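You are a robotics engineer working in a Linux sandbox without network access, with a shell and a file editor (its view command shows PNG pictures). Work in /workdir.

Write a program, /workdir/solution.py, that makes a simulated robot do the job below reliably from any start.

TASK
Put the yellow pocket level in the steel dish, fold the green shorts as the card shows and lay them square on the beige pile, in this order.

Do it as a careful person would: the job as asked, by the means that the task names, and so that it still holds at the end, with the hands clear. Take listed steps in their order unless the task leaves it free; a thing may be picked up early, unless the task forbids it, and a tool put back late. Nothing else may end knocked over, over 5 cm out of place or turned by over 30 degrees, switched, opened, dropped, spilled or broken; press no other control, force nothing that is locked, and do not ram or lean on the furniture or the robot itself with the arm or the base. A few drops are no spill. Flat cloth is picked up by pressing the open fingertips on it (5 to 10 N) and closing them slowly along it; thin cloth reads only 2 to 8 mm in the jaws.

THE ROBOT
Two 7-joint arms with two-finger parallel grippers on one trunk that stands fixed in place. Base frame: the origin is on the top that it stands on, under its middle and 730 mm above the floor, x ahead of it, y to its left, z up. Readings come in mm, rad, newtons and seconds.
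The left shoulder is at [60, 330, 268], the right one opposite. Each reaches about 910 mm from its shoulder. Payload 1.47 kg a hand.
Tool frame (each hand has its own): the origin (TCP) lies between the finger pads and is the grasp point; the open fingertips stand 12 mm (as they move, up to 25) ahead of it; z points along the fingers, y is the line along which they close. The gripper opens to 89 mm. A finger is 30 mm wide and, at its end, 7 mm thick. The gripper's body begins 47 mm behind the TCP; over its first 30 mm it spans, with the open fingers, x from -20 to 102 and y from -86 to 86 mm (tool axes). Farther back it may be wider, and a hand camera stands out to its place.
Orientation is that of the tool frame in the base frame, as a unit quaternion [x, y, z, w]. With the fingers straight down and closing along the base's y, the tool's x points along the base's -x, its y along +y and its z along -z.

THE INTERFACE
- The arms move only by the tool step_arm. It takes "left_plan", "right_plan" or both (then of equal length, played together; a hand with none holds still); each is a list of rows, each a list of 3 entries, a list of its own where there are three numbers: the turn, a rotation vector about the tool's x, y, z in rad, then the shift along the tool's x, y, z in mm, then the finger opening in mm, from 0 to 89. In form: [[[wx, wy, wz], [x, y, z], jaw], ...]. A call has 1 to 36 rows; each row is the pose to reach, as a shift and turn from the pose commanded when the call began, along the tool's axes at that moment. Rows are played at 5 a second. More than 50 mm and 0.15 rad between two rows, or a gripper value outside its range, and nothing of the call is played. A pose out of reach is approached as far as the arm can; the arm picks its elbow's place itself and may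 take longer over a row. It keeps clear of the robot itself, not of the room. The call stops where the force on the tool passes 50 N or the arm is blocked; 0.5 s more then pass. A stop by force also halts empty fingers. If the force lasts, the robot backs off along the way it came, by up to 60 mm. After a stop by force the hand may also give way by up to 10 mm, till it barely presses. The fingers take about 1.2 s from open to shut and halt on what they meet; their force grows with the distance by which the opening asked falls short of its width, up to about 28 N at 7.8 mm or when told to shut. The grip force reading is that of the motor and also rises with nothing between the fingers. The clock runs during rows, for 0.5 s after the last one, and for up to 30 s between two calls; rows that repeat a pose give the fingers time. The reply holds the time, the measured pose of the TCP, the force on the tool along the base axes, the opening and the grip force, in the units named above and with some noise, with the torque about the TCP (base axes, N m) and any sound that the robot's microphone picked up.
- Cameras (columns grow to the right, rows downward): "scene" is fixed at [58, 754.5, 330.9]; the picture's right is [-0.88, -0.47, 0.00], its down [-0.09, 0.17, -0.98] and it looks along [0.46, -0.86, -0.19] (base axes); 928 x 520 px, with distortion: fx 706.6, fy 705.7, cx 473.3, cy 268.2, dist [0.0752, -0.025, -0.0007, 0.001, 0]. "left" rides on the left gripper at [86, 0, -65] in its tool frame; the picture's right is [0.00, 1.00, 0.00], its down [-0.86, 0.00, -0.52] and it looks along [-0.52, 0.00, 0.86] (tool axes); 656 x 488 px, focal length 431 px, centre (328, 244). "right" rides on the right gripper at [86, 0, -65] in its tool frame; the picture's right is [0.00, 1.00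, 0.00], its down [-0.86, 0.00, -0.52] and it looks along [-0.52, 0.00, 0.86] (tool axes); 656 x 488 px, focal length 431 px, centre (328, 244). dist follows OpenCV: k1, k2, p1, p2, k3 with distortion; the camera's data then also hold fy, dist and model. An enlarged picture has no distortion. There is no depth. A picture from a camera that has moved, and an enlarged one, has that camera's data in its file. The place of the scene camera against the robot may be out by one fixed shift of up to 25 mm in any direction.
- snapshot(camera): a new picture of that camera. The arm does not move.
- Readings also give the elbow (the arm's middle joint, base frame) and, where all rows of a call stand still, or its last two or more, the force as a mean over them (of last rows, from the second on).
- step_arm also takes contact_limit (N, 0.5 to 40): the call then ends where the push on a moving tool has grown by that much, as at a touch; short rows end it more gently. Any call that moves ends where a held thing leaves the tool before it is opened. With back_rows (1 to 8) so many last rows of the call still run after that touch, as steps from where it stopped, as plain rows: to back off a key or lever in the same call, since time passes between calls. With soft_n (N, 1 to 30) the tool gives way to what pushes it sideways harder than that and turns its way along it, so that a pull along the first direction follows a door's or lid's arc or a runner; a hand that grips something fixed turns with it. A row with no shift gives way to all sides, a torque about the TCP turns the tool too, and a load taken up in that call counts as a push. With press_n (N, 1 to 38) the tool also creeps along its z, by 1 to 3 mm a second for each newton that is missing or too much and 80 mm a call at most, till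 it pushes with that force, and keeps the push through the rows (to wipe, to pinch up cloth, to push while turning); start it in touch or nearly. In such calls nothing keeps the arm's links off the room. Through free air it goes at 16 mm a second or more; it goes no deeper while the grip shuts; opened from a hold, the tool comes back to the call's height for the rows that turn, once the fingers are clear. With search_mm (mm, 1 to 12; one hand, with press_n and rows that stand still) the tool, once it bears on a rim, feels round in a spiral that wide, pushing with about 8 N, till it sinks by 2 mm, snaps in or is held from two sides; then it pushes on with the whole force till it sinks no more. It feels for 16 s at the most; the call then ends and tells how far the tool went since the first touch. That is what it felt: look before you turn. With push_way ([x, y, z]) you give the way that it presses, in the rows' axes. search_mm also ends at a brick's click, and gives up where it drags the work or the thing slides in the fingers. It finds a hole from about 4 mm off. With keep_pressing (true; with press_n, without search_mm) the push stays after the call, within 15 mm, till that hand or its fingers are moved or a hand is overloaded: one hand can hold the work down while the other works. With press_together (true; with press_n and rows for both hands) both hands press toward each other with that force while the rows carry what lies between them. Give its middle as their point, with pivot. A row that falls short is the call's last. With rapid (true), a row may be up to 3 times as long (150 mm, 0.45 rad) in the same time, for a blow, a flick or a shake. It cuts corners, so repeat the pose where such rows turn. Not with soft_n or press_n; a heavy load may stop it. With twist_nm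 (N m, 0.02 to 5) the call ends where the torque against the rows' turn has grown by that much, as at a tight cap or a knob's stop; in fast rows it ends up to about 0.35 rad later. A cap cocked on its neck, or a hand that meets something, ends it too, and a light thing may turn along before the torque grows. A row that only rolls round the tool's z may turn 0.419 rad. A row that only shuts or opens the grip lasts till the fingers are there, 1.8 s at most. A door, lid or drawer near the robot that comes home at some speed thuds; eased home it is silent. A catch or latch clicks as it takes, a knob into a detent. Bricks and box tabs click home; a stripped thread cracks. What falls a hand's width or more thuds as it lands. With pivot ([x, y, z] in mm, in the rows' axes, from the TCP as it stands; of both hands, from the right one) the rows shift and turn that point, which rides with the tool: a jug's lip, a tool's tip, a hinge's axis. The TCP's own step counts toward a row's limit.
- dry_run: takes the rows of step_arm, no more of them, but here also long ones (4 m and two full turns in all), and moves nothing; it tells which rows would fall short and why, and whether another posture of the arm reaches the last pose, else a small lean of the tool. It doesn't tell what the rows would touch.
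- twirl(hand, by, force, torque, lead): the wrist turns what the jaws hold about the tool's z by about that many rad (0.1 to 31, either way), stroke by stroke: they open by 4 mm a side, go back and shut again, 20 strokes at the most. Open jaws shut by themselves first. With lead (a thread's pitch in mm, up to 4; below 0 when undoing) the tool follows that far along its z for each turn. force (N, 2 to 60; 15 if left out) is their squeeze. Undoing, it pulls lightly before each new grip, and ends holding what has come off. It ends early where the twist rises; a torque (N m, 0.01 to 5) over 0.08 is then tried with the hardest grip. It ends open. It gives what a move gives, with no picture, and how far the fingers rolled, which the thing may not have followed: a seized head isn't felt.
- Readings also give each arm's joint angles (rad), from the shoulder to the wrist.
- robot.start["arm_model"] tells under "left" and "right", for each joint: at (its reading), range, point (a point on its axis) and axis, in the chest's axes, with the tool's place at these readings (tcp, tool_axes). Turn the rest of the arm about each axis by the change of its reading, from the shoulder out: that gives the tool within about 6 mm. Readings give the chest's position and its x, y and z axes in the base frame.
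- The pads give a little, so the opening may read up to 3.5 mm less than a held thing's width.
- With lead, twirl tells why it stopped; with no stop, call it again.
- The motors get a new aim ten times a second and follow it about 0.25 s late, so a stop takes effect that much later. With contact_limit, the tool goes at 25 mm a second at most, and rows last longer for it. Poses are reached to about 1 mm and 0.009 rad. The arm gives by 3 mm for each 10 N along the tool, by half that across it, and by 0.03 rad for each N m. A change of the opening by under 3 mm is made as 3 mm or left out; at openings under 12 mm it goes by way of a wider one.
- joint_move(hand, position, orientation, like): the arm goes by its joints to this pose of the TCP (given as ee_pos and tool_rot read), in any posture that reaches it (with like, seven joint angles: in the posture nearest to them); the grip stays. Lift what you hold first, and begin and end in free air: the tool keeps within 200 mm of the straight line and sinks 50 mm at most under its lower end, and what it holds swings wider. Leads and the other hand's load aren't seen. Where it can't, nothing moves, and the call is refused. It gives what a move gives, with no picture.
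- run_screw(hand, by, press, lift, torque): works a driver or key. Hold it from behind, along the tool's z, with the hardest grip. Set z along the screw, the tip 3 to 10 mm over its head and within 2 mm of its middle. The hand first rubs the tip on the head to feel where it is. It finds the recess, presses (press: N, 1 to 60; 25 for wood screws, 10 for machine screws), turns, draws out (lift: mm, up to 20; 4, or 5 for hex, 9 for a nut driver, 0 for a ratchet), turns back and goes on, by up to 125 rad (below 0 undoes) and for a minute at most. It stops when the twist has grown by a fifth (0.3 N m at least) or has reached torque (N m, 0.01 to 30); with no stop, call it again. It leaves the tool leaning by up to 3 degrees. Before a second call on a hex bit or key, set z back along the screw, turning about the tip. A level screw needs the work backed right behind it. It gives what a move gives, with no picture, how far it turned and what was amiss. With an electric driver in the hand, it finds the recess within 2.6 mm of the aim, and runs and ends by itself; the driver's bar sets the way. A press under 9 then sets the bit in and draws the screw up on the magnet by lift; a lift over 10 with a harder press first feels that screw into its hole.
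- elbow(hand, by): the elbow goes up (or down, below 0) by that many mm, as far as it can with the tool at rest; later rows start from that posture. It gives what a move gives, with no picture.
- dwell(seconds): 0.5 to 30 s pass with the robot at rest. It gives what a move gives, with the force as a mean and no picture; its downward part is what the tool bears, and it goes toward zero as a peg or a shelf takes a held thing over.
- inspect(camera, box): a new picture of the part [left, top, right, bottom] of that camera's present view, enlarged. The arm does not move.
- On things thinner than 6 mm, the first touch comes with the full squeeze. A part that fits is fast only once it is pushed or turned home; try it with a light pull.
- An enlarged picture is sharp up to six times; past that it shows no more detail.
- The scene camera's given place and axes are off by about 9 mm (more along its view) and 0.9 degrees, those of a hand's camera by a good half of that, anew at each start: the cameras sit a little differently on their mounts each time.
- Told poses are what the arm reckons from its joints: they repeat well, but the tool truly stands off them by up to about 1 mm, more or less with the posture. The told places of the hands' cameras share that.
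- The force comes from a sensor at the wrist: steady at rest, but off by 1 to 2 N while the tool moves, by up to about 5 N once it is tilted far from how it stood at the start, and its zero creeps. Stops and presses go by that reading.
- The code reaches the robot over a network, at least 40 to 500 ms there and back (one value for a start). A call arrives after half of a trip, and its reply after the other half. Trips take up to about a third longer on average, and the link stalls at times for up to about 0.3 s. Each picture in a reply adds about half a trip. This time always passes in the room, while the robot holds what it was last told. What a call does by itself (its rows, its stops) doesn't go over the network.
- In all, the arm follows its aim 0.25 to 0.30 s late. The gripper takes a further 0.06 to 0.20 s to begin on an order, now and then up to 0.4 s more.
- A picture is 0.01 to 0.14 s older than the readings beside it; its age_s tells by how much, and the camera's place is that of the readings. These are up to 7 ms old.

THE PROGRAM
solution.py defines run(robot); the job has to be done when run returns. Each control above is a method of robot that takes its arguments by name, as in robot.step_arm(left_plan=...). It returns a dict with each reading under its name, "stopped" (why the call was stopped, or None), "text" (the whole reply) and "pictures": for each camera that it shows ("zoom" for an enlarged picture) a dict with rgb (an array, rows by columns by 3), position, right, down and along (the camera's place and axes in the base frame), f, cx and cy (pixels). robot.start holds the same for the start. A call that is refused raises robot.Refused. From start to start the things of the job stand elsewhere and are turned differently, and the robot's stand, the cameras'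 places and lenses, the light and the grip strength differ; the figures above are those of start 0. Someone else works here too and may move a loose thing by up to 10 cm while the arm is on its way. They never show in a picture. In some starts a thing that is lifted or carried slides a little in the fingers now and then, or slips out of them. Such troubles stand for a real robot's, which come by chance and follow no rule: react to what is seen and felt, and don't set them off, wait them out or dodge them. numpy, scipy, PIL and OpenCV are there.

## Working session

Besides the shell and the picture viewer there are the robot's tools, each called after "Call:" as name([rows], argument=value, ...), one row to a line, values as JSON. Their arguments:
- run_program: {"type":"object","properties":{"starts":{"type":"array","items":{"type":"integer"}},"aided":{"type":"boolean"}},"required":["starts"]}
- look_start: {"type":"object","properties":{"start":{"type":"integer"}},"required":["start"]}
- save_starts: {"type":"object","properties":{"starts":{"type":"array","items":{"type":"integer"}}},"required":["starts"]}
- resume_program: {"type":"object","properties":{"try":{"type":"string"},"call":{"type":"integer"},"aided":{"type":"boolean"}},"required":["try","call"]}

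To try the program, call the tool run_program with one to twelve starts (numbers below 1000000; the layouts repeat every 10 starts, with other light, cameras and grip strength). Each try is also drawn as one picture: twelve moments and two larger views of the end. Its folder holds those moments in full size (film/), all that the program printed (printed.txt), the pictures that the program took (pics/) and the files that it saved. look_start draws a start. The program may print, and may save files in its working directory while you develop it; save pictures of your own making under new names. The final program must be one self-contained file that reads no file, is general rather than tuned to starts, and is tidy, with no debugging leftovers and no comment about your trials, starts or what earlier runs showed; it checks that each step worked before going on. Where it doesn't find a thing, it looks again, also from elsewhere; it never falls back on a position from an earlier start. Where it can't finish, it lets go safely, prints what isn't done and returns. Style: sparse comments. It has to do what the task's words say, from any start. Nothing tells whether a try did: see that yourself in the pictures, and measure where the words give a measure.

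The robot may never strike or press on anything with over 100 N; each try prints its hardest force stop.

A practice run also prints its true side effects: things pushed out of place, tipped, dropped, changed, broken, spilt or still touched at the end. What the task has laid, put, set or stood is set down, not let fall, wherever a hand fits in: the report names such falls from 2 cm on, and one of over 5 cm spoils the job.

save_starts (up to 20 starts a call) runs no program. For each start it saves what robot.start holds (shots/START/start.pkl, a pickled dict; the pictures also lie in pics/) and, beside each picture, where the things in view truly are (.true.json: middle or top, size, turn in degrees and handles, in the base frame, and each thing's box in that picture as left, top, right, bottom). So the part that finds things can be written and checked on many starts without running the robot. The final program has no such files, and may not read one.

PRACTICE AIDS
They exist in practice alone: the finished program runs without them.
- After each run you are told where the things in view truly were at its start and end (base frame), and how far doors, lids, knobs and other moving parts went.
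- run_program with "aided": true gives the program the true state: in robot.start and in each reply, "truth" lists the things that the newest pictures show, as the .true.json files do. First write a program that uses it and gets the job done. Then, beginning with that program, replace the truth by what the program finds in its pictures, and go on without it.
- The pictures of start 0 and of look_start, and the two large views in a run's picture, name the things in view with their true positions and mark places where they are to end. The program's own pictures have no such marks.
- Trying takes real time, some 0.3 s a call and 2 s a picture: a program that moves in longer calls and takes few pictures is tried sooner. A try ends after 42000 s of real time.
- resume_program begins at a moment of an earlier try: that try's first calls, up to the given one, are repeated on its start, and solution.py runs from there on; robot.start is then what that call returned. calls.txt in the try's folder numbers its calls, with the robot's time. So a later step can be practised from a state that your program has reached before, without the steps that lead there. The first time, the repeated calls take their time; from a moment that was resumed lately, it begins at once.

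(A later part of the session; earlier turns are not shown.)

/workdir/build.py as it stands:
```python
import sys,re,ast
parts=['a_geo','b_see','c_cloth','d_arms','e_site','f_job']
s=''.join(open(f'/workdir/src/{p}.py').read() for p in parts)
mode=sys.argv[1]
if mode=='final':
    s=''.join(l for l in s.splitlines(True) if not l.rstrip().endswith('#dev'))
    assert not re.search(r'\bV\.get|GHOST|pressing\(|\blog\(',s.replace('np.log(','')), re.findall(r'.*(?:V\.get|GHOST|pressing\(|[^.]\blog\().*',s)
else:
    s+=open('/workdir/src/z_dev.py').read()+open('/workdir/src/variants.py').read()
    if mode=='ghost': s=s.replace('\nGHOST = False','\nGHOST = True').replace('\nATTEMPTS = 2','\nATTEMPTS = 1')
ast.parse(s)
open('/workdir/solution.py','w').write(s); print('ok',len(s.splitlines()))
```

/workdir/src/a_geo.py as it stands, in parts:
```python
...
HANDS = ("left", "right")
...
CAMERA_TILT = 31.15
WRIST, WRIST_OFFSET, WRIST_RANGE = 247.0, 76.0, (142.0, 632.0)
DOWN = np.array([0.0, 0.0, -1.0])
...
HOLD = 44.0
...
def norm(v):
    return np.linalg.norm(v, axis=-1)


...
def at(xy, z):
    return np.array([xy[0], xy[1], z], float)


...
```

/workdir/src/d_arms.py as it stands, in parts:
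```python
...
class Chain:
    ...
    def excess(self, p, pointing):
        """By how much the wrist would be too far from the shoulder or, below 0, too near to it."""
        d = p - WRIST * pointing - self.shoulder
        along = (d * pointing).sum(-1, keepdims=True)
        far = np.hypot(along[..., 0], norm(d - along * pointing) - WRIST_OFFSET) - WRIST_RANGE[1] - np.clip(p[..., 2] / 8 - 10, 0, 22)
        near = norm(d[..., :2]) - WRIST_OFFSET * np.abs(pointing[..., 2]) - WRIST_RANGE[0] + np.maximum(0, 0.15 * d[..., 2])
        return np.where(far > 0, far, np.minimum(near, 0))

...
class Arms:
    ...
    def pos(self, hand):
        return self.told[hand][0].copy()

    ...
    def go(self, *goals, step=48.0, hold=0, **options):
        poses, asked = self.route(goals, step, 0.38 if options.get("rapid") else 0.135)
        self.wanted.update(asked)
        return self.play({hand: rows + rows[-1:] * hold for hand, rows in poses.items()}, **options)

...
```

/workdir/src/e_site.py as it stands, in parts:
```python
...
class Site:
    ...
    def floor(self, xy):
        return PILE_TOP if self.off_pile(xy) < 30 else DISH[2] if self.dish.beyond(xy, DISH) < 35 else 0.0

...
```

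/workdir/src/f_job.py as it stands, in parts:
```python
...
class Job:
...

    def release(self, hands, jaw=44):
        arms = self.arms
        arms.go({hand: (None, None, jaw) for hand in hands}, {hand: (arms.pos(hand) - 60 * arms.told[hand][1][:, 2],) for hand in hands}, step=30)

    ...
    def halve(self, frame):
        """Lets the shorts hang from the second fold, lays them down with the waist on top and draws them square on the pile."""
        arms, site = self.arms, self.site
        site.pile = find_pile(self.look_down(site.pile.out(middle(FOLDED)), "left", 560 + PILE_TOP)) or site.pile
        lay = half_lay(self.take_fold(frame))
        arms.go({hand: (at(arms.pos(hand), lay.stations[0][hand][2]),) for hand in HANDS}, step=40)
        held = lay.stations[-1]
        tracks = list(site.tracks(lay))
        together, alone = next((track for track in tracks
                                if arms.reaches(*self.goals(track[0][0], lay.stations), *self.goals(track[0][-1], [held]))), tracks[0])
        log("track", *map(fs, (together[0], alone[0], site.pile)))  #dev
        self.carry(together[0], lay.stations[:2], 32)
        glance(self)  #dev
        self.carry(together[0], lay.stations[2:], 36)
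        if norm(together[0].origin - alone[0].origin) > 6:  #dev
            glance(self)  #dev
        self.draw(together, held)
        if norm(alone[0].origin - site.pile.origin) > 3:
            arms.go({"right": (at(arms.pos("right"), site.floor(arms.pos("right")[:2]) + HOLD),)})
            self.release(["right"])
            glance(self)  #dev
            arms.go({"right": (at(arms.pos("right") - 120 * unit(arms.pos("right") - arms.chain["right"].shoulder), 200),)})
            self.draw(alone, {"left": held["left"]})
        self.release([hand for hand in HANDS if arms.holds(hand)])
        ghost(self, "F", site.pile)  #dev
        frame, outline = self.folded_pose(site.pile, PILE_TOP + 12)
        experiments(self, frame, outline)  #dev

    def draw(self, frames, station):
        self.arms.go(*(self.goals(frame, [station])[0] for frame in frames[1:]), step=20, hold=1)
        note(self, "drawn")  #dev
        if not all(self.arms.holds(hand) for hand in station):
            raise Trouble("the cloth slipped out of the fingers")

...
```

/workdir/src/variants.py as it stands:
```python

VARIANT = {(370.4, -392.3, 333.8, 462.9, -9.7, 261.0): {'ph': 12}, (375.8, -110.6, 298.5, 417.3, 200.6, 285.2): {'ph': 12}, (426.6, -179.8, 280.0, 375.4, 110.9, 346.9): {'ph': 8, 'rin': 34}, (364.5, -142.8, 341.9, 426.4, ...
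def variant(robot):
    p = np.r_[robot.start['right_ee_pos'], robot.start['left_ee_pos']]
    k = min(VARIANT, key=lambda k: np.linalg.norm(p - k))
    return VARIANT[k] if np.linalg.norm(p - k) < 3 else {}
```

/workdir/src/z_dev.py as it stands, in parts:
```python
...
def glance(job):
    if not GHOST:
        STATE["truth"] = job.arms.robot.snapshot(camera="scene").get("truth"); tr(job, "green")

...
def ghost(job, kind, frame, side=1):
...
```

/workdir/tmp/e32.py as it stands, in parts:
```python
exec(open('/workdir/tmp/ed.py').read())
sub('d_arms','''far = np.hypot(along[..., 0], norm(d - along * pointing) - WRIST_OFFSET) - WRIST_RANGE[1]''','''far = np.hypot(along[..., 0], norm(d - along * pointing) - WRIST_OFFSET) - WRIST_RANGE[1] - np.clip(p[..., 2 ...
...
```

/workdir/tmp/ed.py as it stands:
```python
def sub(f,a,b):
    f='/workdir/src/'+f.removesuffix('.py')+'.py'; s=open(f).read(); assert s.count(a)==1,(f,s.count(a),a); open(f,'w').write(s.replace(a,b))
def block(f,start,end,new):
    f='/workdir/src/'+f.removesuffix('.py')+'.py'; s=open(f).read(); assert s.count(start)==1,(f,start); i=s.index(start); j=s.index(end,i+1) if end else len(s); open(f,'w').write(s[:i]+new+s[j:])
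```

Call:
run_program(starts=[160], aided=true)

```text
start 160: the program ran to its end; ended at 127 s after 287 calls; force stops 0; side effects: none; picture: runs/034_start160/film.png
truly, at the start (base frame, mm): yellow pocket level middle [279.0, -401.0, 16.0], turned 145.0 degrees; steel dish top [407.0, -601.0, 4.0], turned -113.0 degrees; green work shorts middle [326.0, -117.0, 27.0], its own corners (two of the hem, then the upper outer ends) [[300.0, -87.0, 1.0], [252.0, -182.0, 1.0], [446.0, -187.0, 2.0], [377.0, -58.0, 1.0]], the middle of its top edge [436.0, -36.0, 1.0], 24% lying open; folding card middle [612.0, 145.0, 130.0], turned -95.0 degrees; folded beige shorts middle [345.0, 255.0, 24.0], turned -95.0 degrees; steel dish middle [407.0, -601.0, 10.0], turned -113.0 degrees; folded beige shorts middle [325.0, 249.0, 8.0], turned -97.0 degrees
truly, at the end (base frame, mm): yellow pocket level middle [279.0, -401.0, 16.0], turned 145.0 degrees; steel dish top [407.0, -601.0, 4.0], turned -113.0 degrees; green work shorts middle [326.0, -117.0, 27.0], its own corners (two of the hem, then the upper outer ends) [[300.0, -87.0, 1.0], [252.0, -182.0, 1.0], [446.0, -187.0, 2.0], [377.0, -58.0, 1.0]], the middle of its top edge [436.0, -36.0, 1.0], 24% lying open; folding card middle [612.0, 145.0, 130.0], turned -95.0 degrees; folded beige shorts middle [345.0, 255.0, 24.0], turned -95.0 degrees; folded beige shorts middle [325.0, 249.0, 8.0], turned -97.0 degrees
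60 76 724 (18) 806 (19) 850 (15) 879 (15)
60 200 700 (17) 792 (19) 845 (15) 889 (19)
60 330 646 (17) 748 (18) 816 (19) 869 (20)
60 480 540 (21) 656 (20) 738 (19) 811 (21)
60 620 380 (40) 380 (-30) 608 (19) 709 (21)
45 76 724 (18) 806 (19) 855 (20) 879 (15)
45 200 700 (17) 792 (19) 845 (15) 889 (19)
45 330 646 (17) 748 (18) 816 (19) 864 (15)
45 480 540 (21) 656 (20) 738 (19) 806 (17)
45 620 380 (40) 380 (-30) 603 (16) 705 (18)
```

```bash
cd /workdir; cat > tmp/e1.py <<'E'
exec(open('/workdir/tmp/ed.py').read())
sub('d_arms',' - np.clip(p[..., 2] / 8 - 10, 0, 22)','')
sub('a_geo','(142.0, 632.0)','(142.0, 638.0)')
E
python3 tmp/e1.py; python3 tmp/plan3.py 0123456789 "[dict(lean=36,forced=10)]" | cut -c1-200; python3 build.py ghost
```

```text
{'lean': 36, 'forced': 10}
L 0cost 0.0    track forced 0 alone 0 shift [ 0. -0. -0.] offset [0. 0.] yaws [-4. -4. -4.] lean [5. 0. 0.] right end [228. 179.] 1.8s
L 1cost 8.9    track forced 0 alone 128 shift [ 0. -0.  0.] offset [  52. -119.] yaws [ 3.  3. -5.] lean [50. 46.  9.] right end [198. 407.] 1.7s
L 2cost 2.9    track forced 0 alone 21 shift [ 0. -0.  0.] offset [ 11. -17.] yaws [-13. -13. -14.] lean [35. 32. 13.] right end [204. 424.] 1.6s
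L 3cost 2.7    track forced -3 alone 0 shift [  2.2 -17.5  -1.1] offset [  2. -17.] yaws [-8. -7. -7.] lean [46. 41. 19.] right end [237. 441.] 1.7s
L 4cost 9.5    track forced -16 alone 79 shift [ 32.  -73.  -12.7] offset [  91. -124.] yaws [ 9. 21. 24.] lean [51. 46. 19.] right end [208. 447.] 1.7s
L 5cost 5.6    track forced -16 alone 0 shift [ 47.1 -66.6 -16.1] offset [ 47. -67.] yaws [ 1. 17. 17.] lean [50. 46. 21.] right end [270. 438.] 1.7s
L 6cost 11.1    track forced 0 alone 244 shift [ 0. -0.  0.] offset [ 142. -200.] yaws [-2. -2. -8.] lean [25. 21.  0.] right end [206. 311.] 1.7s
L 7cost 3.0    track forced -1 alone 0 shift [ 11.5 -22.2   0.2] offset [ 11. -22.] yaws [-4. -4. -4.] lean [43. 39. 15.] right end [193. 433.] 1.5s
L 8cost 0.2    track forced 0 alone 0 shift [ 0. -0. -0.] offset [0. 0.] yaws [0. 0. 0.] lean [21. 17.  0.] right end [261. 237.] 1.6s
L 9cost 1.9    track forced -5 alone 0 shift [  9.4 -19.9  -3.7] offset [  9. -20.] yaws [ 6. 10. 10.] lean [50. 45.  9.] right end [208. 407.] 1.5s
ok 1488
```

Call:
run_program(starts=[161,163,164,165,166,167,169], aided=true)

```text
start 161: the program ran to its end; ended at 340 s after 173 calls; force stops 0; side effects: none; picture: runs/035_start161/film.png
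truly, at the start (base frame, mm): yellow pocket level middle [373.0, -72.0, 16.0], turned -42.0 degrees; steel dish top [140.0, -159.0, 4.0], turned -80.0 degrees; green work shorts middle [303.0, 218.0, 27.0], its own corners (two of the hem, then the upper outer ends) [[271.0, 243.0, 1.0], [242.0, 140.0, 1.0], [433.0, 172.0, 2.0], [341.0, 286.0, 1.0]], the middle of its top edge [395.0, 318.0, 1.0], 24% lying open; steel dish middle [140.0, -159.0, 10.0], turned -80.0 degrees; folding card middle [542.0, 535.0, 130.0], turned -85.0 degrees
truly, at the end (base frame, mm): yellow pocket level middle [153.0, -172.0, 20.0], turned 9.0 degrees; steel dish top [140.0, -159.0, 4.0], turned -80.0 degrees; green work shorts middle [303.0, 218.0, 27.0], its own corners (two of the hem, then the upper outer ends) [[271.0, 243.0, 1.0], [242.0, 140.0, 1.0], [433.0, 172.0, 2.0], [341.0, 286.0, 1.0]], the middle of its top edge [395.0, 318.0, 1.0], 24% lying open; steel dish middle [140.0, -159.0, 10.0], turned -80.0 degrees; folding card middle [542.0, 535.0, 130.0], turned -85.0 degrees; folded beige shorts middle [227.0, 604.0, 24.0], turned -95.0 degrees; folded beige shorts middle [207.0, 599.0, 8.0], turned -98.0 degrees

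start 163: the program ran to its end; ended at 298 s after 169 calls; force stops 0; side effects: none; picture: runs/035_start163/film.png
truly, at the start (base frame, mm): yellow pocket level middle [227.0, -83.0, 16.0], turned 154.0 degrees; steel dish top [318.0, -234.0, 4.0], turned -178.0 degrees; green work shorts middle [294.0, 156.0, 27.0], its own corners (two of the hem, then the upper outer ends) [[269.0, 187.0, 1.0], [220.0, 92.0, 1.0], [413.0, 85.0, 2.0], [346.0, 215.0, 1.0]], the middle of its top edge [405.0, 236.0, 1.0], 24% lying open; steel dish middle [318.0, -234.0, 10.0], turned -178.0 degrees; folding card middle [622.0, 508.0, 130.0], turned -87.0 degrees
truly, at the end (base frame, mm): yellow pocket level middle [318.0, -225.0, 20.0], turned -90.0 degrees; steel dish top [318.0, -234.0, 4.0], turned -178.0 degrees; green work shorts middle [294.0, 156.0, 27.0], its own corners (two of the hem, then the upper outer ends) [[269.0, 187.0, 1.0], [220.0, 92.0, 1.0], [413.0, 85.0, 2.0], [346.0, 215.0, 1.0]], the middle of its top edge [405.0, 236.0, 1.0], 24% lying open; steel dish middle [318.0, -234.0, 10.0], turned -178.0 degrees; folded beige shorts middle [355.0, 509.0, 24.0], turned -98.0 degrees; folded beige shorts middle [337.0, 506.0, 8.0], turned -100.0 degrees

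start 164: the program ran to its end; ended at 329 s after 181 calls; force stops 0; side effects: none; picture: runs/035_start164/film.png
truly, at the start (base frame, mm): yellow pocket level middle [241.0, -124.0, 16.0], turned 55.0 degrees; steel dish top [386.0, -208.0, 4.0], turned -106.0 degrees; green work shorts middle [293.0, 217.0, 27.0], its own corners (two of the hem, then the upper outer ends) [[263.0, 243.0, 1.0], [228.0, 143.0, 1.0], [420.0, 162.0, 2.0], [336.0, 282.0, 1.0]], the middle of its top edge [391.0, 311.0, 1.0], 24% lying open; steel dish middle [386.0, -208.0, 10.0], turned -106.0 degrees
truly, at the end (base frame, mm): yellow pocket level middle [389.0, -213.0, 20.0], turned -15.0 degrees; steel dish top [386.0, -208.0, 4.0], turned -106.0 degrees; green work shorts middle [293.0, 217.0, 27.0], its own corners (two of the hem, then the upper outer ends) [[263.0, 243.0, 1.0], [228.0, 143.0, 1.0], [420.0, 162.0, 2.0], [336.0, 282.0, 1.0]], the middle of its top edge [391.0, 311.0, 1.0], 24% lying open; steel dish middle [386.0, -208.0, 10.0], turned -106.0 degrees; folding card middle [561.0, 528.0, 130.0], turned -87.0 degrees; folded beige shorts middle [202.0, 597.0, 24.0], turned -67.0 degrees; folded beige shorts middle [181.0, 593.0, 8.0], turned -70.0 degrees

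start 165: the program ran to its end; ended at 313 s after 167 calls; force stops 0; side effects: none; picture: runs/035_start165/film.png
truly, at the start (base frame, mm): yellow pocket level middle [417.0, -161.0, 16.0], turned 72.0 degrees; steel dish top [186.0, -99.0, 4.0], turned 114.0 degrees; green work shorts middle [339.0, 149.0, 27.0], its own corners (two of the hem, then the upper outer ends) [[314.0, 179.0, 1.0], [264.0, 85.0, 1.0], [458.0, 76.0, 2.0], [392.0, 206.0, 1.0]], the middle of its top edge [450.0, 227.0, 1.0], 24% lying open; steel dish middle [186.0, -99.0, 10.0], turned 114.0 degrees; folding card middle [645.0, 479.0, 130.0], turned -91.0 degrees
truly, at the end (base frame, mm): yellow pocket level middle [195.0, -105.0, 20.0], turned 25.0 degrees; steel dish top [186.0, -99.0, 4.0], turned 114.0 degrees; green work shorts middle [339.0, 149.0, 27.0], its own corners (two of the hem, then the upper outer ends) [[314.0, 179.0, 1.0], [264.0, 85.0, 1.0], [458.0, 76.0, 2.0], [392.0, 206.0, 1.0]], the middle of its top edge [450.0, 227.0, 1.0], 24% lying open; steel dish middle [186.0, -99.0, 10.0], turned 114.0 degrees

start 166: the program ran to its end; ended at 300 s after 172 calls; force stops 0; side effects: none; picture: runs/035_start166/film.png
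truly, at the start (base frame, mm): yellow pocket level middle [276.0, -66.0, 16.0], turned -144.0 degrees; steel dish top [323.0, -267.0, 4.0], turned -109.0 degrees; green work shorts middle [302.0, 158.0, 27.0], its own corners (two of the hem, then the upper outer ends) [[271.0, 183.0, 1.0], [240.0, 81.0, 1.0], [432.0, 109.0, 2.0], [342.0, 224.0, 1.0]], the middle of its top edge [396.0, 256.0, 1.0], 24% lying open; steel dish middle [323.0, -267.0, 10.0], turned -109.0 degrees; folding card middle [570.0, 542.0, 130.0], turned -92.0 degrees
truly, at the end (base frame, mm): yellow pocket level middle [329.0, -273.0, 20.0], turned 160.0 degrees; steel dish top [323.0, -267.0, 4.0], turned -109.0 degrees; green work shorts middle [302.0, 158.0, 27.0], its own corners (two of the hem, then the upper outer ends) [[271.0, 183.0, 1.0], [240.0, 81.0, 1.0], [432.0, 109.0, 2.0], [342.0, 224.0, 1.0]], the middle of its top edge [396.0, 256.0, 1.0], 24% lying open; steel dish middle [323.0, -267.0, 10.0], turned -109.0 degrees; folding card middle [570.0, 542.0, 130.0], turned -92.0 degrees; folded beige shorts middle [182.0, 597.0, 24.0], turned -98.0 degrees; folded beige shorts middle [164.0, 594.0, 8.0], turned -101.0 degrees

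start 167: the program ran to its end; ended at 330 s after 172 calls; force stops 0; side effects: none; picture: runs/035_start167/film.png
truly, at the start (base frame, mm): yellow pocket level middle [198.0, -185.0, 16.0], turned -168.0 degrees; steel dish top [331.0, -230.0, 4.0], turned -153.0 degrees; green work shorts middle [361.0, 179.0, 27.0], its own corners (two of the hem, then the upper outer ends) [[331.0, 205.0, 1.0], [298.0, 104.0, 1.0], [490.0, 128.0, 2.0], [403.0, 245.0, 1.0]], the middle of its top edge [457.0, 275.0, 1.0], 24% lying open; steel dish middle [331.0, -230.0, 10.0], turned -153.0 degrees
truly, at the end (base frame, mm): yellow pocket level middle [340.0, -240.0, 20.0], turned 114.0 degrees; steel dish top [331.0, -230.0, 4.0], turned -153.0 degrees; green work shorts middle [361.0, 179.0, 27.0], its own corners (two of the hem, then the upper outer ends) [[331.0, 205.0, 1.0], [298.0, 104.0, 1.0], [490.0, 128.0, 2.0], [403.0, 245.0, 1.0]], the middle of its top edge [457.0, 275.0, 1.0], 24% lying open; steel dish middle [331.0, -230.0, 10.0], turned -153.0 degrees; folded beige shorts middle [310.0, 507.0, 24.0], turned -94.0 degrees; folded beige shorts middle [289.0, 501.0, 8.0], turned -97.0 degrees

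start 169: the program ran to its end; ended at 294 s after 168 calls; force stops 0; side effects: none; picture: runs/035_start169/film.png
truly, at the start (base frame, mm): yellow pocket level middle [61.0, -172.0, 16.0], turned 145.0 degrees; steel dish top [313.0, -265.0, 4.0], turned -80.0 degrees; green work shorts middle [316.0, 119.0, 27.0], its own corners (two of the hem, then the upper outer ends) [[280.0, 135.0, 1.0], [277.0, 29.0, 1.0], [454.0, 106.0, 2.0], [337.0, 194.0, 1.0]], the middle of its top edge [381.0, 239.0, 1.0], 24% lying open; steel dish middle [313.0, -265.0, 10.0], turned -80.0 degrees; folding card middle [616.0, 419.0, 130.0], turned -86.0 degrees
truly, at the end (base frame, mm): yellow pocket level middle [323.0, -265.0, 20.0], turned 9.0 degrees; steel dish top [313.0, -265.0, 4.0], turned -80.0 degrees; green work shorts middle [316.0, 119.0, 27.0], its own corners (two of the hem, then the upper outer ends) [[280.0, 135.0, 1.0], [277.0, 29.0, 1.0], [454.0, 106.0, 2.0], [337.0, 194.0, 1.0]], the middle of its top edge [381.0, 239.0, 1.0], 24% lying open; steel dish middle [313.0, -265.0, 10.0], turned -80.0 degrees; folded beige shorts middle [306.0, 510.0, 24.0], turned -81.0 degrees; folded beige shorts middle [291.0, 500.0, 8.0], turned -83.0 degrees; folding card middle [616.0, 419.0, 130.0], turned -86.0 degrees
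```

```bash
cd /workdir; for d in runs/035_*; do echo == $d; grep "!!\|??\|TROUBLE\|END\|^track\|drawn" $d/log.txt | cut -c1-230; done
```

```text
== runs/035_start161
   !! stopped in row 1 (right hand): the force on the tool changed by as much as was asked; the commanded pose now lies on the row's line, as far along as the tool got
   !! stopped in row 1 (right hand): the force on the tool changed by as much as was asked; the commanded pose now lies on the row's line, as far along as the tool got
track (150,605,7.0) (145,628,6.2) (110,768,-4.9)
   drawn t=288.4 real=718 | l [176, 600, 127] g0.0 F[0.0, 0.1, 0.3] | r [187, 413, 125] g0.0 F[0.0, 0.5, -0.5]
   !! None right hand out of reach, approached as far as the arm can: row 1 (row 1: the arm would meet the other arm; short by 15.0 mm and 0.052 rad)
   !! None left hand out of reach, approached as far as the arm can: row 9 (row 9: the arm would meet the other arm; short by 13.0 mm and 0.017 rad)
   drawn t=295.5 real=735 | l [143, 710, 128] g0.0 F[-0.3, 0.2, 0.3] | r [183, 387, 186] g44.4 F[0.0, 0.8, -0.6]
   !! None right hand out of reach, approached as far as the arm can: row 1 (row 1: the arm would meet the other arm; short by 56.0 mm and 0.052 rad)
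== runs/035_start163
   !! stopped in row 1 (right hand): the force on the tool changed by as much as was asked; the commanded pose now lies on the row's line, as far along as the tool got
   !! stopped in row 1 (right hand): the force on the tool changed by as much as was asked; the commanded pose now lies on the row's line, as far along as the tool got
track (246,641,-6.8) (245,676,-6.7) (245,676,-6.7)
   drawn t=257.1 real=659 | l [272, 642, 124] g0.0 F[-0.2, 0.2, 0.0] | r [238, 457, 125] g0.0 F[0.1, -0.2, 0.0]
== runs/035_start164
track (137,577,11.2) (104,624,27.9) (21,686,23.6)
   drawn t=277.0 real=711 | l [142, 610, 127] g0.0 F[0.2, 0.0, -0.1] | r [224, 442, 126] g0.0 F[-0.1, -0.1, -0.1]
   !! None right hand out of reach, approached as far as the arm can: row 4 (row 4: the arm would meet the other arm; short by 30.0 mm and 0.0 rad)
   drawn t=285.0 real=731 | l [58, 669, 128] g0.0 F[0.2, -0.5, 0.1] | r [202, 335, 196] g43.2 F[0.0, -0.2, -0.5]
== runs/035_start165
   !! stopped in row 1 (right hand): the force on the tool changed by as much as was asked; the commanded pose now lies on the row's line, as far along as the tool got
   !! stopped in row 1 (right hand): the force on the tool changed by as much as was asked; the commanded pose now lies on the row's line, as far along as the tool got
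track (263,590,-0.7) (187,654,17.3) (187,654,17.3)
   drawn t=271.1 real=708 | l [223, 632, 126] g0.0 F[0.1, 0.0, 0.0] | r [272, 452, 125] g0.0 F[0.2, 0.1, 0.8]
== runs/035_start166
track (188,545,-0.5) (188,545,-0.5) (74,768,-7.6)
   drawn t=253.9 real=663 | l [215, 514, 126] g0.0 F[0.3, 0.0, 0.3] | r [205, 328, 124] g0.0 F[0.0, 0.4, 0.4]
   !! None right hand out of reach, approached as far as the arm can: row 1 (row 1: the arm would meet the other arm; short by 14.0 mm and 0.0 rad)
   drawn t=261.9 real=682 | l [98, 734, 127] g0.0 F[0.3, -0.3, 0.5] | r [199, 302, 187] g44.0 F[0.0, 0.0, 0.2]
== runs/035_start167
   !! stopped in row 1 (right hand): the force on the tool changed by as much as was asked; the commanded pose now lies on the row's line, as far along as the tool got
track (195,652,-2.8) (195,652,-2.8) (189,672,-4.0)
   drawn t=279.6 real=715 | l [222, 620, 125] g0.0 F[0.0, -0.3, -0.5] | r [202, 427, 125] g0.0 F[0.1, -0.7, 0.4]
   !! None right hand out of reach, approached as far as the arm can: row 2 (row 2: the arm would meet the other arm; short by 12.0 mm and 0.052 rad)
   drawn t=286.9 real=733 | l [215, 639, 124] g0.0 F[-0.2, -0.5, -0.4] | r [191, 366, 189] g44.2 F[0.1, -0.3, 0.6]
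== runs/035_start169
   !! stopped in row 1 (right hand): the force on the tool changed by as much as was asked; the commanded pose now lies on the row's line, as far along as the tool got
   !! stopped in row 1 (right hand): the force on the tool changed by as much as was asked; the commanded pose now lies on the row's line, as far along as the tool got
   !! stopped in row 1 (right hand): the force on the tool changed by as much as was asked; the commanded pose now lies on the row's line, as far along as the tool got
track (170,615,3.4) (151,639,10.0) (151,639,10.0)
   drawn t=254.4 real=654 | l [181, 613, 126] g0.0 F[-0.5, -0.2, -0.2] | r [210, 429, 125] g0.0 F[-0.3, 0.4, 0.5]
```

```bash
cd /workdir; cat > tmp/e1.py <<'E'
exec(open('/workdir/tmp/ed.py').read())
block('f_job','        if norm(alone[0].origin - site.pile.origin) > 3:','        ghost(self, "F", site.pile)','''        arms.go({"right": (at(arms.pos("right"), site.floor(arms.pos("right")[:2]) + HOLD),)})
        arrived = norm(alone[0].origin - site.pile.origin) < 3
        self.release(HANDS if arrived else ["right"], back=40)
        arms.go({"right": (arms.pos("right") + [120, -170, 50],)})
        if not arrived:
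            glance(self)  #dev
            self.draw(alone, {"left": held["left"]})
            self.release(["left"])
''')
sub('f_job','def release(self, hands, jaw=44):','def release(self, hands, jaw=44, back=60):')
sub('f_job','arms.pos(hand) - 60 * arms.told','arms.pos(hand) - back * arms.told')
E
python3 tmp/e1.py; python3 build.py dev; sed -n '/def halve/,/def folded_pose/p' src/f_job.py
```

```text
ok 1489
    def halve(self, frame):
        """Lets the shorts hang from the second fold, lays them down with the waist on top and draws them square on the pile."""
        arms, site = self.arms, self.site
        site.pile = find_pile(self.look_down(site.pile.out(middle(FOLDED)), "left", 560 + PILE_TOP)) or site.pile
        lay = half_lay(self.take_fold(frame))
        arms.go({hand: (at(arms.pos(hand), lay.stations[0][hand][2]),) for hand in HANDS}, step=40)
        held = lay.stations[-1]
        tracks = list(site.tracks(lay))
        together, alone = next((track for track in tracks
                                if arms.reaches(*self.goals(track[0][0], lay.stations), *self.goals(track[0][-1], [held]))), tracks[0])
        log("track", *map(fs, (together[0], alone[0], site.pile)))  #dev
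        self.carry(together[0], lay.stations[:2], 32)
        glance(self)  #dev
        self.carry(together[0], lay.stations[2:], 36)
        if norm(together[0].origin - alone[0].origin) > 6:  #dev
            glance(self)  #dev
        self.draw(together, held)
        arms.go({"right": (at(arms.pos("right"), site.floor(arms.pos("right")[:2]) + HOLD),)})
        arrived = norm(alone[0].origin - site.pile.origin) < 3
        self.release(HANDS if arrived else ["right"], back=40)
        arms.go({"right": (arms.pos("right") + [120, -170, 50],)})
        if not arrived:
            glance(self)  #dev
            self.draw(alone, {"left": held["left"]})
            self.release(["left"])
        ghost(self, "F", site.pile)  #dev
        frame, outline = self.folded_pose(site.pile, PILE_TOP + 12)
        experiments(self, frame, outline)  #dev

    def draw(self, frames, station):
        self.arms.go(*(self.goals(frame, [station])[0] for frame in frames[1:]), step=20, hold=1)
        note(self, "drawn")  #dev
        if not all(self.arms.holds(hand) for hand in station):
            raise Trouble("the cloth slipped out of the fingers")

    def folded_pose(self, guess, z):
```

Call:
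run_program(starts=[160,161,162,163,164,165,166,167,168,169,175,176], aided=true)

```text
start 160: the program ran to its end; ended at 384 s after 184 calls; force stops 0; side effects: none; picture: runs/036_start160/film.png
truly, at the start (base frame, mm): yellow pocket level middle [279.0, -401.0, 16.0], turned 145.0 degrees; steel dish top [407.0, -601.0, 4.0], turned -113.0 degrees; green work shorts middle [326.0, -117.0, 27.0], its own corners (two of the hem, then the upper outer ends) [[300.0, -87.0, 1.0], [252.0, -182.0, 1.0], [446.0, -187.0, 2.0], [377.0, -58.0, 1.0]], the middle of its top edge [436.0, -36.0, 1.0], 24% lying open; folding card middle [612.0, 145.0, 130.0], turned -95.0 degrees; folded beige shorts middle [345.0, 255.0, 24.0], turned -95.0 degrees; steel dish middle [407.0, -601.0, 10.0], turned -113.0 degrees; folded beige shorts middle [325.0, 249.0, 8.0], turned -97.0 degrees
truly, at the end (base frame, mm): yellow pocket level middle [414.0, -607.0, 20.0], turned 155.0 degrees; steel dish top [407.0, -601.0, 4.0], turned -113.0 degrees; green work shorts middle [337.0, 297.0, 42.0], its own corners (two of the hem, then the upper outer ends) [[427.0, 186.0, 65.0], [409.0, 144.0, 40.0], [466.0, 247.0, 40.0], [477.0, 280.0, 44.0]], the middle of its top edge [479.0, 419.0, 47.0], 30% lying open; steel dish middle [407.0, -601.0, 10.0], turned -113.0 degrees; folded beige shorts middle [352.0, 275.0, 24.0], turned -90.0 degrees; folded beige shorts middle [334.0, 259.0, 8.0], turned -92.0 degrees

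start 161: the program ran to its end; ended at 372 s after 192 calls; force stops 0; side effects: none; picture: runs/036_start161/film.png
truly, at the start (base frame, mm): yellow pocket level middle [373.0, -72.0, 16.0], turned -42.0 degrees; steel dish top [140.0, -159.0, 4.0], turned -80.0 degrees; green work shorts middle [303.0, 218.0, 27.0], its own corners (two of the hem, then the upper outer ends) [[271.0, 243.0, 1.0], [242.0, 140.0, 1.0], [433.0, 172.0, 2.0], [341.0, 286.0, 1.0]], the middle of its top edge [395.0, 318.0, 1.0], 24% lying open; steel dish middle [140.0, -159.0, 10.0], turned -80.0 degrees; folding card middle [542.0, 535.0, 130.0], turned -85.0 degrees
truly, at the end (base frame, mm): yellow pocket level middle [154.0, -171.0, 20.0], turned 10.0 degrees; steel dish top [140.0, -159.0, 4.0], turned -80.0 degrees; green work shorts middle [204.0, 619.0, 43.0], its own corners (two of the hem, then the upper outer ends) [[265.0, 489.0, 47.0], [231.0, 472.0, 35.0], [339.0, 543.0, 56.0], [331.0, 538.0, 41.0]], the middle of its top edge [372.0, 709.0, 52.0], 29% lying open; steel dish middle [140.0, -159.0, 10.0], turned -80.0 degrees; folding card middle [542.0, 535.0, 130.0], turned -85.0 degrees; folded beige shorts middle [227.0, 604.0, 24.0], turned -95.0 degrees; folded beige shorts middle [207.0, 599.0, 8.0], turned -98.0 degrees

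start 162: the program ran to its end; ended at 329 s after 195 calls; force stops 0; side effects: none; picture: runs/036_start162/film.png
truly, at the start (base frame, mm): yellow pocket level middle [344.0, -123.0, 16.0], turned -94.0 degrees; steel dish top [266.0, -310.0, 4.0], turned -64.0 degrees; green work shorts middle [338.0, 153.0, 27.0], its own corners (two of the hem, then the upper outer ends) [[308.0, 180.0, 1.0], [273.0, 79.0, 1.0], [465.0, 99.0, 2.0], [381.0, 219.0, 1.0]], the middle of its top edge [436.0, 248.0, 1.0], 24% lying open; steel dish middle [266.0, -310.0, 10.0], turned -64.0 degrees
truly, at the end (base frame, mm): yellow pocket level middle [276.0, -319.0, 20.0], turned -155.0 degrees; steel dish top [266.0, -310.0, 4.0], turned -64.0 degrees; green work shorts middle [329.0, 537.0, 48.0], its own corners (two of the hem, then the upper outer ends) [[459.0, 460.0, 38.0], [338.0, 368.0, 37.0], [431.0, 470.0, 51.0], [464.0, 529.0, 40.0]], the middle of its top edge [477.0, 581.0, 34.0], 30% lying open; steel dish middle [266.0, -310.0, 10.0], turned -64.0 degrees; folded beige shorts middle [326.0, 499.0, 24.0], turned -104.0 degrees; folded beige shorts middle [313.0, 501.0, 8.0], turned -107.0 degrees; folding card middle [626.0, 422.0, 130.0], turned -94.0 degrees

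start 163: the program ran to its end; ended at 316 s after 185 calls; force stops 0; side effects: none; picture: runs/036_start163/film.png
truly, at the start (base frame, mm): yellow pocket level middle [227.0, -83.0, 16.0], turned 154.0 degrees; steel dish top [318.0, -234.0, 4.0], turned -178.0 degrees; green work shorts middle [294.0, 156.0, 27.0], its own corners (two of the hem, then the upper outer ends) [[269.0, 187.0, 1.0], [220.0, 92.0, 1.0], [413.0, 85.0, 2.0], [346.0, 215.0, 1.0]], the middle of its top edge [405.0, 236.0, 1.0], 24% lying open; steel dish middle [318.0, -234.0, 10.0], turned -178.0 degrees; folding card middle [622.0, 508.0, 130.0], turned -87.0 degrees
truly, at the end (base frame, mm): yellow pocket level middle [316.0, -231.0, 20.0], turned -88.0 degrees; steel dish top [318.0, -234.0, 4.0], turned -178.0 degrees; green work shorts middle [333.0, 535.0, 42.0], its own corners (two of the hem, then the upper outer ends) [[402.0, 476.0, 36.0], [384.0, 397.0, 39.0], [452.0, 435.0, 41.0], [468.0, 450.0, 45.0]], the middle of its top edge [508.0, 609.0, 47.0], 29% lying open; steel dish middle [318.0, -234.0, 10.0], turned -178.0 degrees; folded beige shorts middle [355.0, 509.0, 24.0], turned -98.0 degrees; folded beige shorts middle [337.0, 506.0, 8.0], turned -100.0 degrees

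start 164: the program ran to its end; ended at 258 s after 131 calls; force stops 0; side effects: none; picture: runs/036_start164/film.png
truly, at the start (base frame, mm): yellow pocket level middle [241.0, -124.0, 16.0], turned 55.0 degrees; steel dish top [386.0, -208.0, 4.0], turned -106.0 degrees; green work shorts middle [293.0, 217.0, 27.0], its own corners (two of the hem, then the upper outer ends) [[263.0, 243.0, 1.0], [228.0, 143.0, 1.0], [420.0, 162.0, 2.0], [336.0, 282.0, 1.0]], the middle of its top edge [391.0, 311.0, 1.0], 24% lying open; steel dish middle [386.0, -208.0, 10.0], turned -106.0 degrees
truly, at the end (base frame, mm): yellow pocket level middle [390.0, -213.0, 20.0], turned -15.0 degrees; steel dish top [386.0, -208.0, 4.0], turned -106.0 degrees; green work shorts middle [317.0, 82.0, 11.0], its own corners (two of the hem, then the upper outer ends) [[151.0, 249.0, 33.0], [98.0, -37.0, 5.0], [500.0, -137.0, 6.0], [552.0, 211.0, 19.0]], the middle of its top edge [527.0, 44.0, 1.0], 67% lying open
Starting the shorts over: time limit
Starting the shorts over: time limit
Not done: the shorts are not folded neatly on the pile

start 165: the program ran to its end; ended at 379 s after 199 calls; force stops 0; side effects: none; picture: runs/036_start165/film.png
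truly, at the start (base frame, mm): yellow pocket level middle [417.0, -161.0, 16.0], turned 72.0 degrees; steel dish top [186.0, -99.0, 4.0], turned 114.0 degrees; green work shorts middle [339.0, 149.0, 27.0], its own corners (two of the hem, then the upper outer ends) [[314.0, 179.0, 1.0], [264.0, 85.0, 1.0], [458.0, 76.0, 2.0], [392.0, 206.0, 1.0]], the middle of its top edge [450.0, 227.0, 1.0], 24% lying open; steel dish middle [186.0, -99.0, 10.0], turned 114.0 degrees; folding card middle [645.0, 479.0, 130.0], turned -91.0 degrees
truly, at the end (base frame, mm): yellow pocket level middle [198.0, -107.0, 20.0], turned 26.0 degrees; steel dish top [187.0, -103.0, 4.0], turned 115.0 degrees; green work shorts middle [320.0, 543.0, 44.0], its own corners (two of the hem, then the upper outer ends) [[426.0, 481.0, 38.0], [353.0, 394.0, 33.0], [464.0, 506.0, 37.0], [450.0, 524.0, 34.0]], the middle of its top edge [459.0, 642.0, 34.0], 29% lying open; steel dish middle [187.0, -103.0, 10.0], turned 115.0 degrees

start 166: the program ran to its end; ended at 314 s after 187 calls; force stops 0; side effects: none; picture: runs/036_start166/film.png
truly, at the start (base frame, mm): yellow pocket level middle [276.0, -66.0, 16.0], turned -144.0 degrees; steel dish top [323.0, -267.0, 4.0], turned -109.0 degrees; green work shorts middle [302.0, 158.0, 27.0], its own corners (two of the hem, then the upper outer ends) [[271.0, 183.0, 1.0], [240.0, 81.0, 1.0], [432.0, 109.0, 2.0], [342.0, 224.0, 1.0]], the middle of its top edge [396.0, 256.0, 1.0], 24% lying open; steel dish middle [323.0, -267.0, 10.0], turned -109.0 degrees; folding card middle [570.0, 542.0, 130.0], turned -92.0 degrees
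truly, at the end (base frame, mm): yellow pocket level middle [325.0, -274.0, 20.0], turned 160.0 degrees; steel dish top [323.0, -267.0, 4.0], turned -109.0 degrees; green work shorts middle [165.0, 613.0, 41.0], its own corners (two of the hem, then the upper outer ends) [[250.0, 476.0, 36.0], [138.0, 421.0, 32.0], [289.0, 548.0, 68.0], [311.0, 558.0, 50.0]], the middle of its top edge [335.0, 701.0, 50.0], 33% lying open; steel dish middle [323.0, -267.0, 10.0], turned -109.0 degrees; folding card middle [570.0, 542.0, 130.0], turned -92.0 degrees; folded beige shorts middle [182.0, 597.0, 24.0], turned -98.0 degrees; folded beige shorts middle [164.0, 594.0, 8.0], turned -101.0 degrees

start 167: the program ran to its end; ended at 368 s after 202 calls; force stops 0; side effects: none; picture: runs/036_start167/film.png
truly, at the start (base frame, mm): yellow pocket level middle [198.0, -185.0, 16.0], turned -168.0 degrees; steel dish top [331.0, -230.0, 4.0], turned -153.0 degrees; green work shorts middle [361.0, 179.0, 27.0], its own corners (two of the hem, then the upper outer ends) [[331.0, 205.0, 1.0], [298.0, 104.0, 1.0], [490.0, 128.0, 2.0], [403.0, 245.0, 1.0]], the middle of its top edge [457.0, 275.0, 1.0], 24% lying open; steel dish middle [331.0, -230.0, 10.0], turned -153.0 degrees
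truly, at the end (base frame, mm): yellow pocket level middle [341.0, -241.0, 20.0], turned 115.0 degrees; steel dish top [331.0, -230.0, 4.0], turned -153.0 degrees; green work shorts middle [311.0, 535.0, 41.0], its own corners (two of the hem, then the upper outer ends) [[456.0, 593.0, 1.0], [299.0, 388.0, 33.0], [447.0, 470.0, 3.0], [454.0, 555.0, 18.0]], the middle of its top edge [453.0, 632.0, 48.0], 33% lying open; steel dish middle [331.0, -230.0, 10.0], turned -153.0 degrees; folded beige shorts middle [282.0, 539.0, 24.0], turned -92.0 degrees; folded beige shorts middle [264.0, 528.0, 8.0], turned -95.0 degrees

start 168: the program ran to its end; ended at 420 s after 202 calls; force stops 0; side effects: none; picture: runs/036_start168/film.png
truly, at the start (base frame, mm): yellow pocket level middle [147.0, -170.0, 16.0], turned -135.0 degrees; steel dish top [400.0, -306.0, 4.0], turned -91.0 degrees; green work shorts middle [338.0, -16.0, 27.0], its own corners (two of the hem, then the upper outer ends) [[306.0, 8.0, 1.0], [281.0, -96.0, 1.0], [470.0, -57.0, 2.0], [374.0, 53.0, 1.0]], the middle of its top edge [426.0, 88.0, 1.0], 24% lying open; folding card middle [620.0, 200.0, 130.0], turned -90.0 degrees; steel dish middle [400.0, -306.0, 10.0], turned -91.0 degrees; folded beige shorts middle [369.0, 318.0, 24.0], turned -90.0 degrees; folded beige shorts middle [350.0, 304.0, 8.0], turned -93.0 degrees
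truly, at the end (base frame, mm): yellow pocket level middle [421.0, -294.0, 20.0], turned 161.0 degrees; steel dish top [400.0, -306.0, 4.0], turned -91.0 degrees; green work shorts middle [349.0, 345.0, 44.0], its own corners (two of the hem, then the upper outer ends) [[391.0, 205.0, 35.0], [429.0, 231.0, 40.0], [500.0, 316.0, 42.0], [496.0, 298.0, 56.0]], the middle of its top edge [495.0, 463.0, 64.0], 30% lying open; steel dish middle [400.0, -306.0, 10.0], turned -91.0 degrees; folded beige shorts middle [369.0, 318.0, 24.0], turned -90.0 degrees; folded beige shorts middle [350.0, 304.0, 8.0], turned -93.0 degrees

start 169: the program ran to its end; ended at 307 s after 167 calls; force stops 0; side effects: none; picture: runs/036_start169/film.png
truly, at the start (base frame, mm): yellow pocket level middle [61.0, -172.0, 16.0], turned 145.0 degrees; steel dish top [313.0, -265.0, 4.0], turned -80.0 degrees; green work shorts middle [316.0, 119.0, 27.0], its own corners (two of the hem, then the upper outer ends) [[280.0, 135.0, 1.0], [277.0, 29.0, 1.0], [454.0, 106.0, 2.0], [337.0, 194.0, 1.0]], the middle of its top edge [381.0, 239.0, 1.0], 24% lying open; steel dish middle [313.0, -265.0, 10.0], turned -80.0 degrees; folding card middle [616.0, 419.0, 130.0], turned -86.0 degrees
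truly, at the end (base frame, mm): yellow pocket level middle [334.0, -259.0, 20.0], turned 8.0 degrees; steel dish top [313.0, -265.0, 4.0], turned -80.0 degrees; green work shorts middle [301.0, 587.0, 38.0], its own corners (two of the hem, then the upper outer ends) [[429.0, 672.0, 1.0], [324.0, 409.0, 34.0], [409.0, 473.0, 47.0], [427.0, 727.0, 32.0]], the middle of its top edge [410.0, 641.0, 68.0], 39% lying open; steel dish middle [313.0, -265.0, 10.0], turned -80.0 degrees
Starting the shorts over: the folded shorts are out of shape
Starting the shorts over: time limit
Not done: the shorts are not folded neatly on the pile

start 175: the program ran to its end; ended at 354 s after 199 calls; force stops 0; side effects: none; picture: runs/036_start175/film.png
truly, at the start (base frame, mm): yellow pocket level middle [417.0, -161.0, 16.0], turned 72.0 degrees; steel dish top [186.0, -99.0, 4.0], turned 114.0 degrees; green work shorts middle [339.0, 148.0, 27.0], its own corners (two of the hem, then the upper outer ends) [[314.0, 179.0, 1.0], [264.0, 85.0, 1.0], [458.0, 76.0, 2.0], [392.0, 206.0, 1.0]], the middle of its top edge [451.0, 227.0, 1.0], 24% lying open; steel dish middle [186.0, -99.0, 10.0], turned 114.0 degrees; folding card middle [645.0, 479.0, 130.0], turned -91.0 degrees
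truly, at the end (base frame, mm): yellow pocket level middle [195.0, -108.0, 13.0], turned 25.0 degrees; steel dish top [186.0, -99.0, 4.0], turned 114.0 degrees; green work shorts middle [316.0, 526.0, 35.0], its own corners (two of the hem, then the upper outer ends) [[369.0, 434.0, 1.0], [336.0, 391.0, 4.0], [459.0, 475.0, 29.0], [441.0, 480.0, 9.0]], the middle of its top edge [466.0, 624.0, 33.0], 28% lying open; steel dish middle [186.0, -99.0, 10.0], turned 114.0 degrees

start 176: the program ran to its end; ended at 342 s after 187 calls; force stops 0; side effects: none; picture: runs/036_start176/film.png
truly, at the start (base frame, mm): yellow pocket level middle [276.0, -66.0, 16.0], turned -144.0 degrees; steel dish top [323.0, -267.0, 4.0], turned -109.0 degrees; green work shorts middle [302.0, 158.0, 27.0], its own corners (two of the hem, then the upper outer ends) [[271.0, 183.0, 1.0], [240.0, 81.0, 1.0], [432.0, 109.0, 2.0], [342.0, 224.0, 1.0]], the middle of its top edge [396.0, 256.0, 1.0], 24% lying open; steel dish middle [323.0, -267.0, 10.0], turned -109.0 degrees
truly, at the end (base frame, mm): yellow pocket level middle [338.0, -278.0, 20.0], turned 160.0 degrees; steel dish top [323.0, -267.0, 4.0], turned -109.0 degrees; green work shorts middle [186.0, 629.0, 42.0], its own corners (two of the hem, then the upper outer ends) [[335.0, 590.0, 2.0], [115.0, 435.0, 12.0], [258.0, 499.0, 34.0], [366.0, 652.0, 15.0]], the middle of its top edge [331.0, 663.0, 47.0], 36% lying open; steel dish middle [323.0, -267.0, 10.0], turned -109.0 degrees; folding card middle [570.0, 542.0, 130.0], turned -92.0 degrees; folded beige shorts middle [182.0, 597.0, 24.0], turned -98.0 degrees; folded beige shorts middle [165.0, 594.0, 8.0], turned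 -101.0 degrees
```

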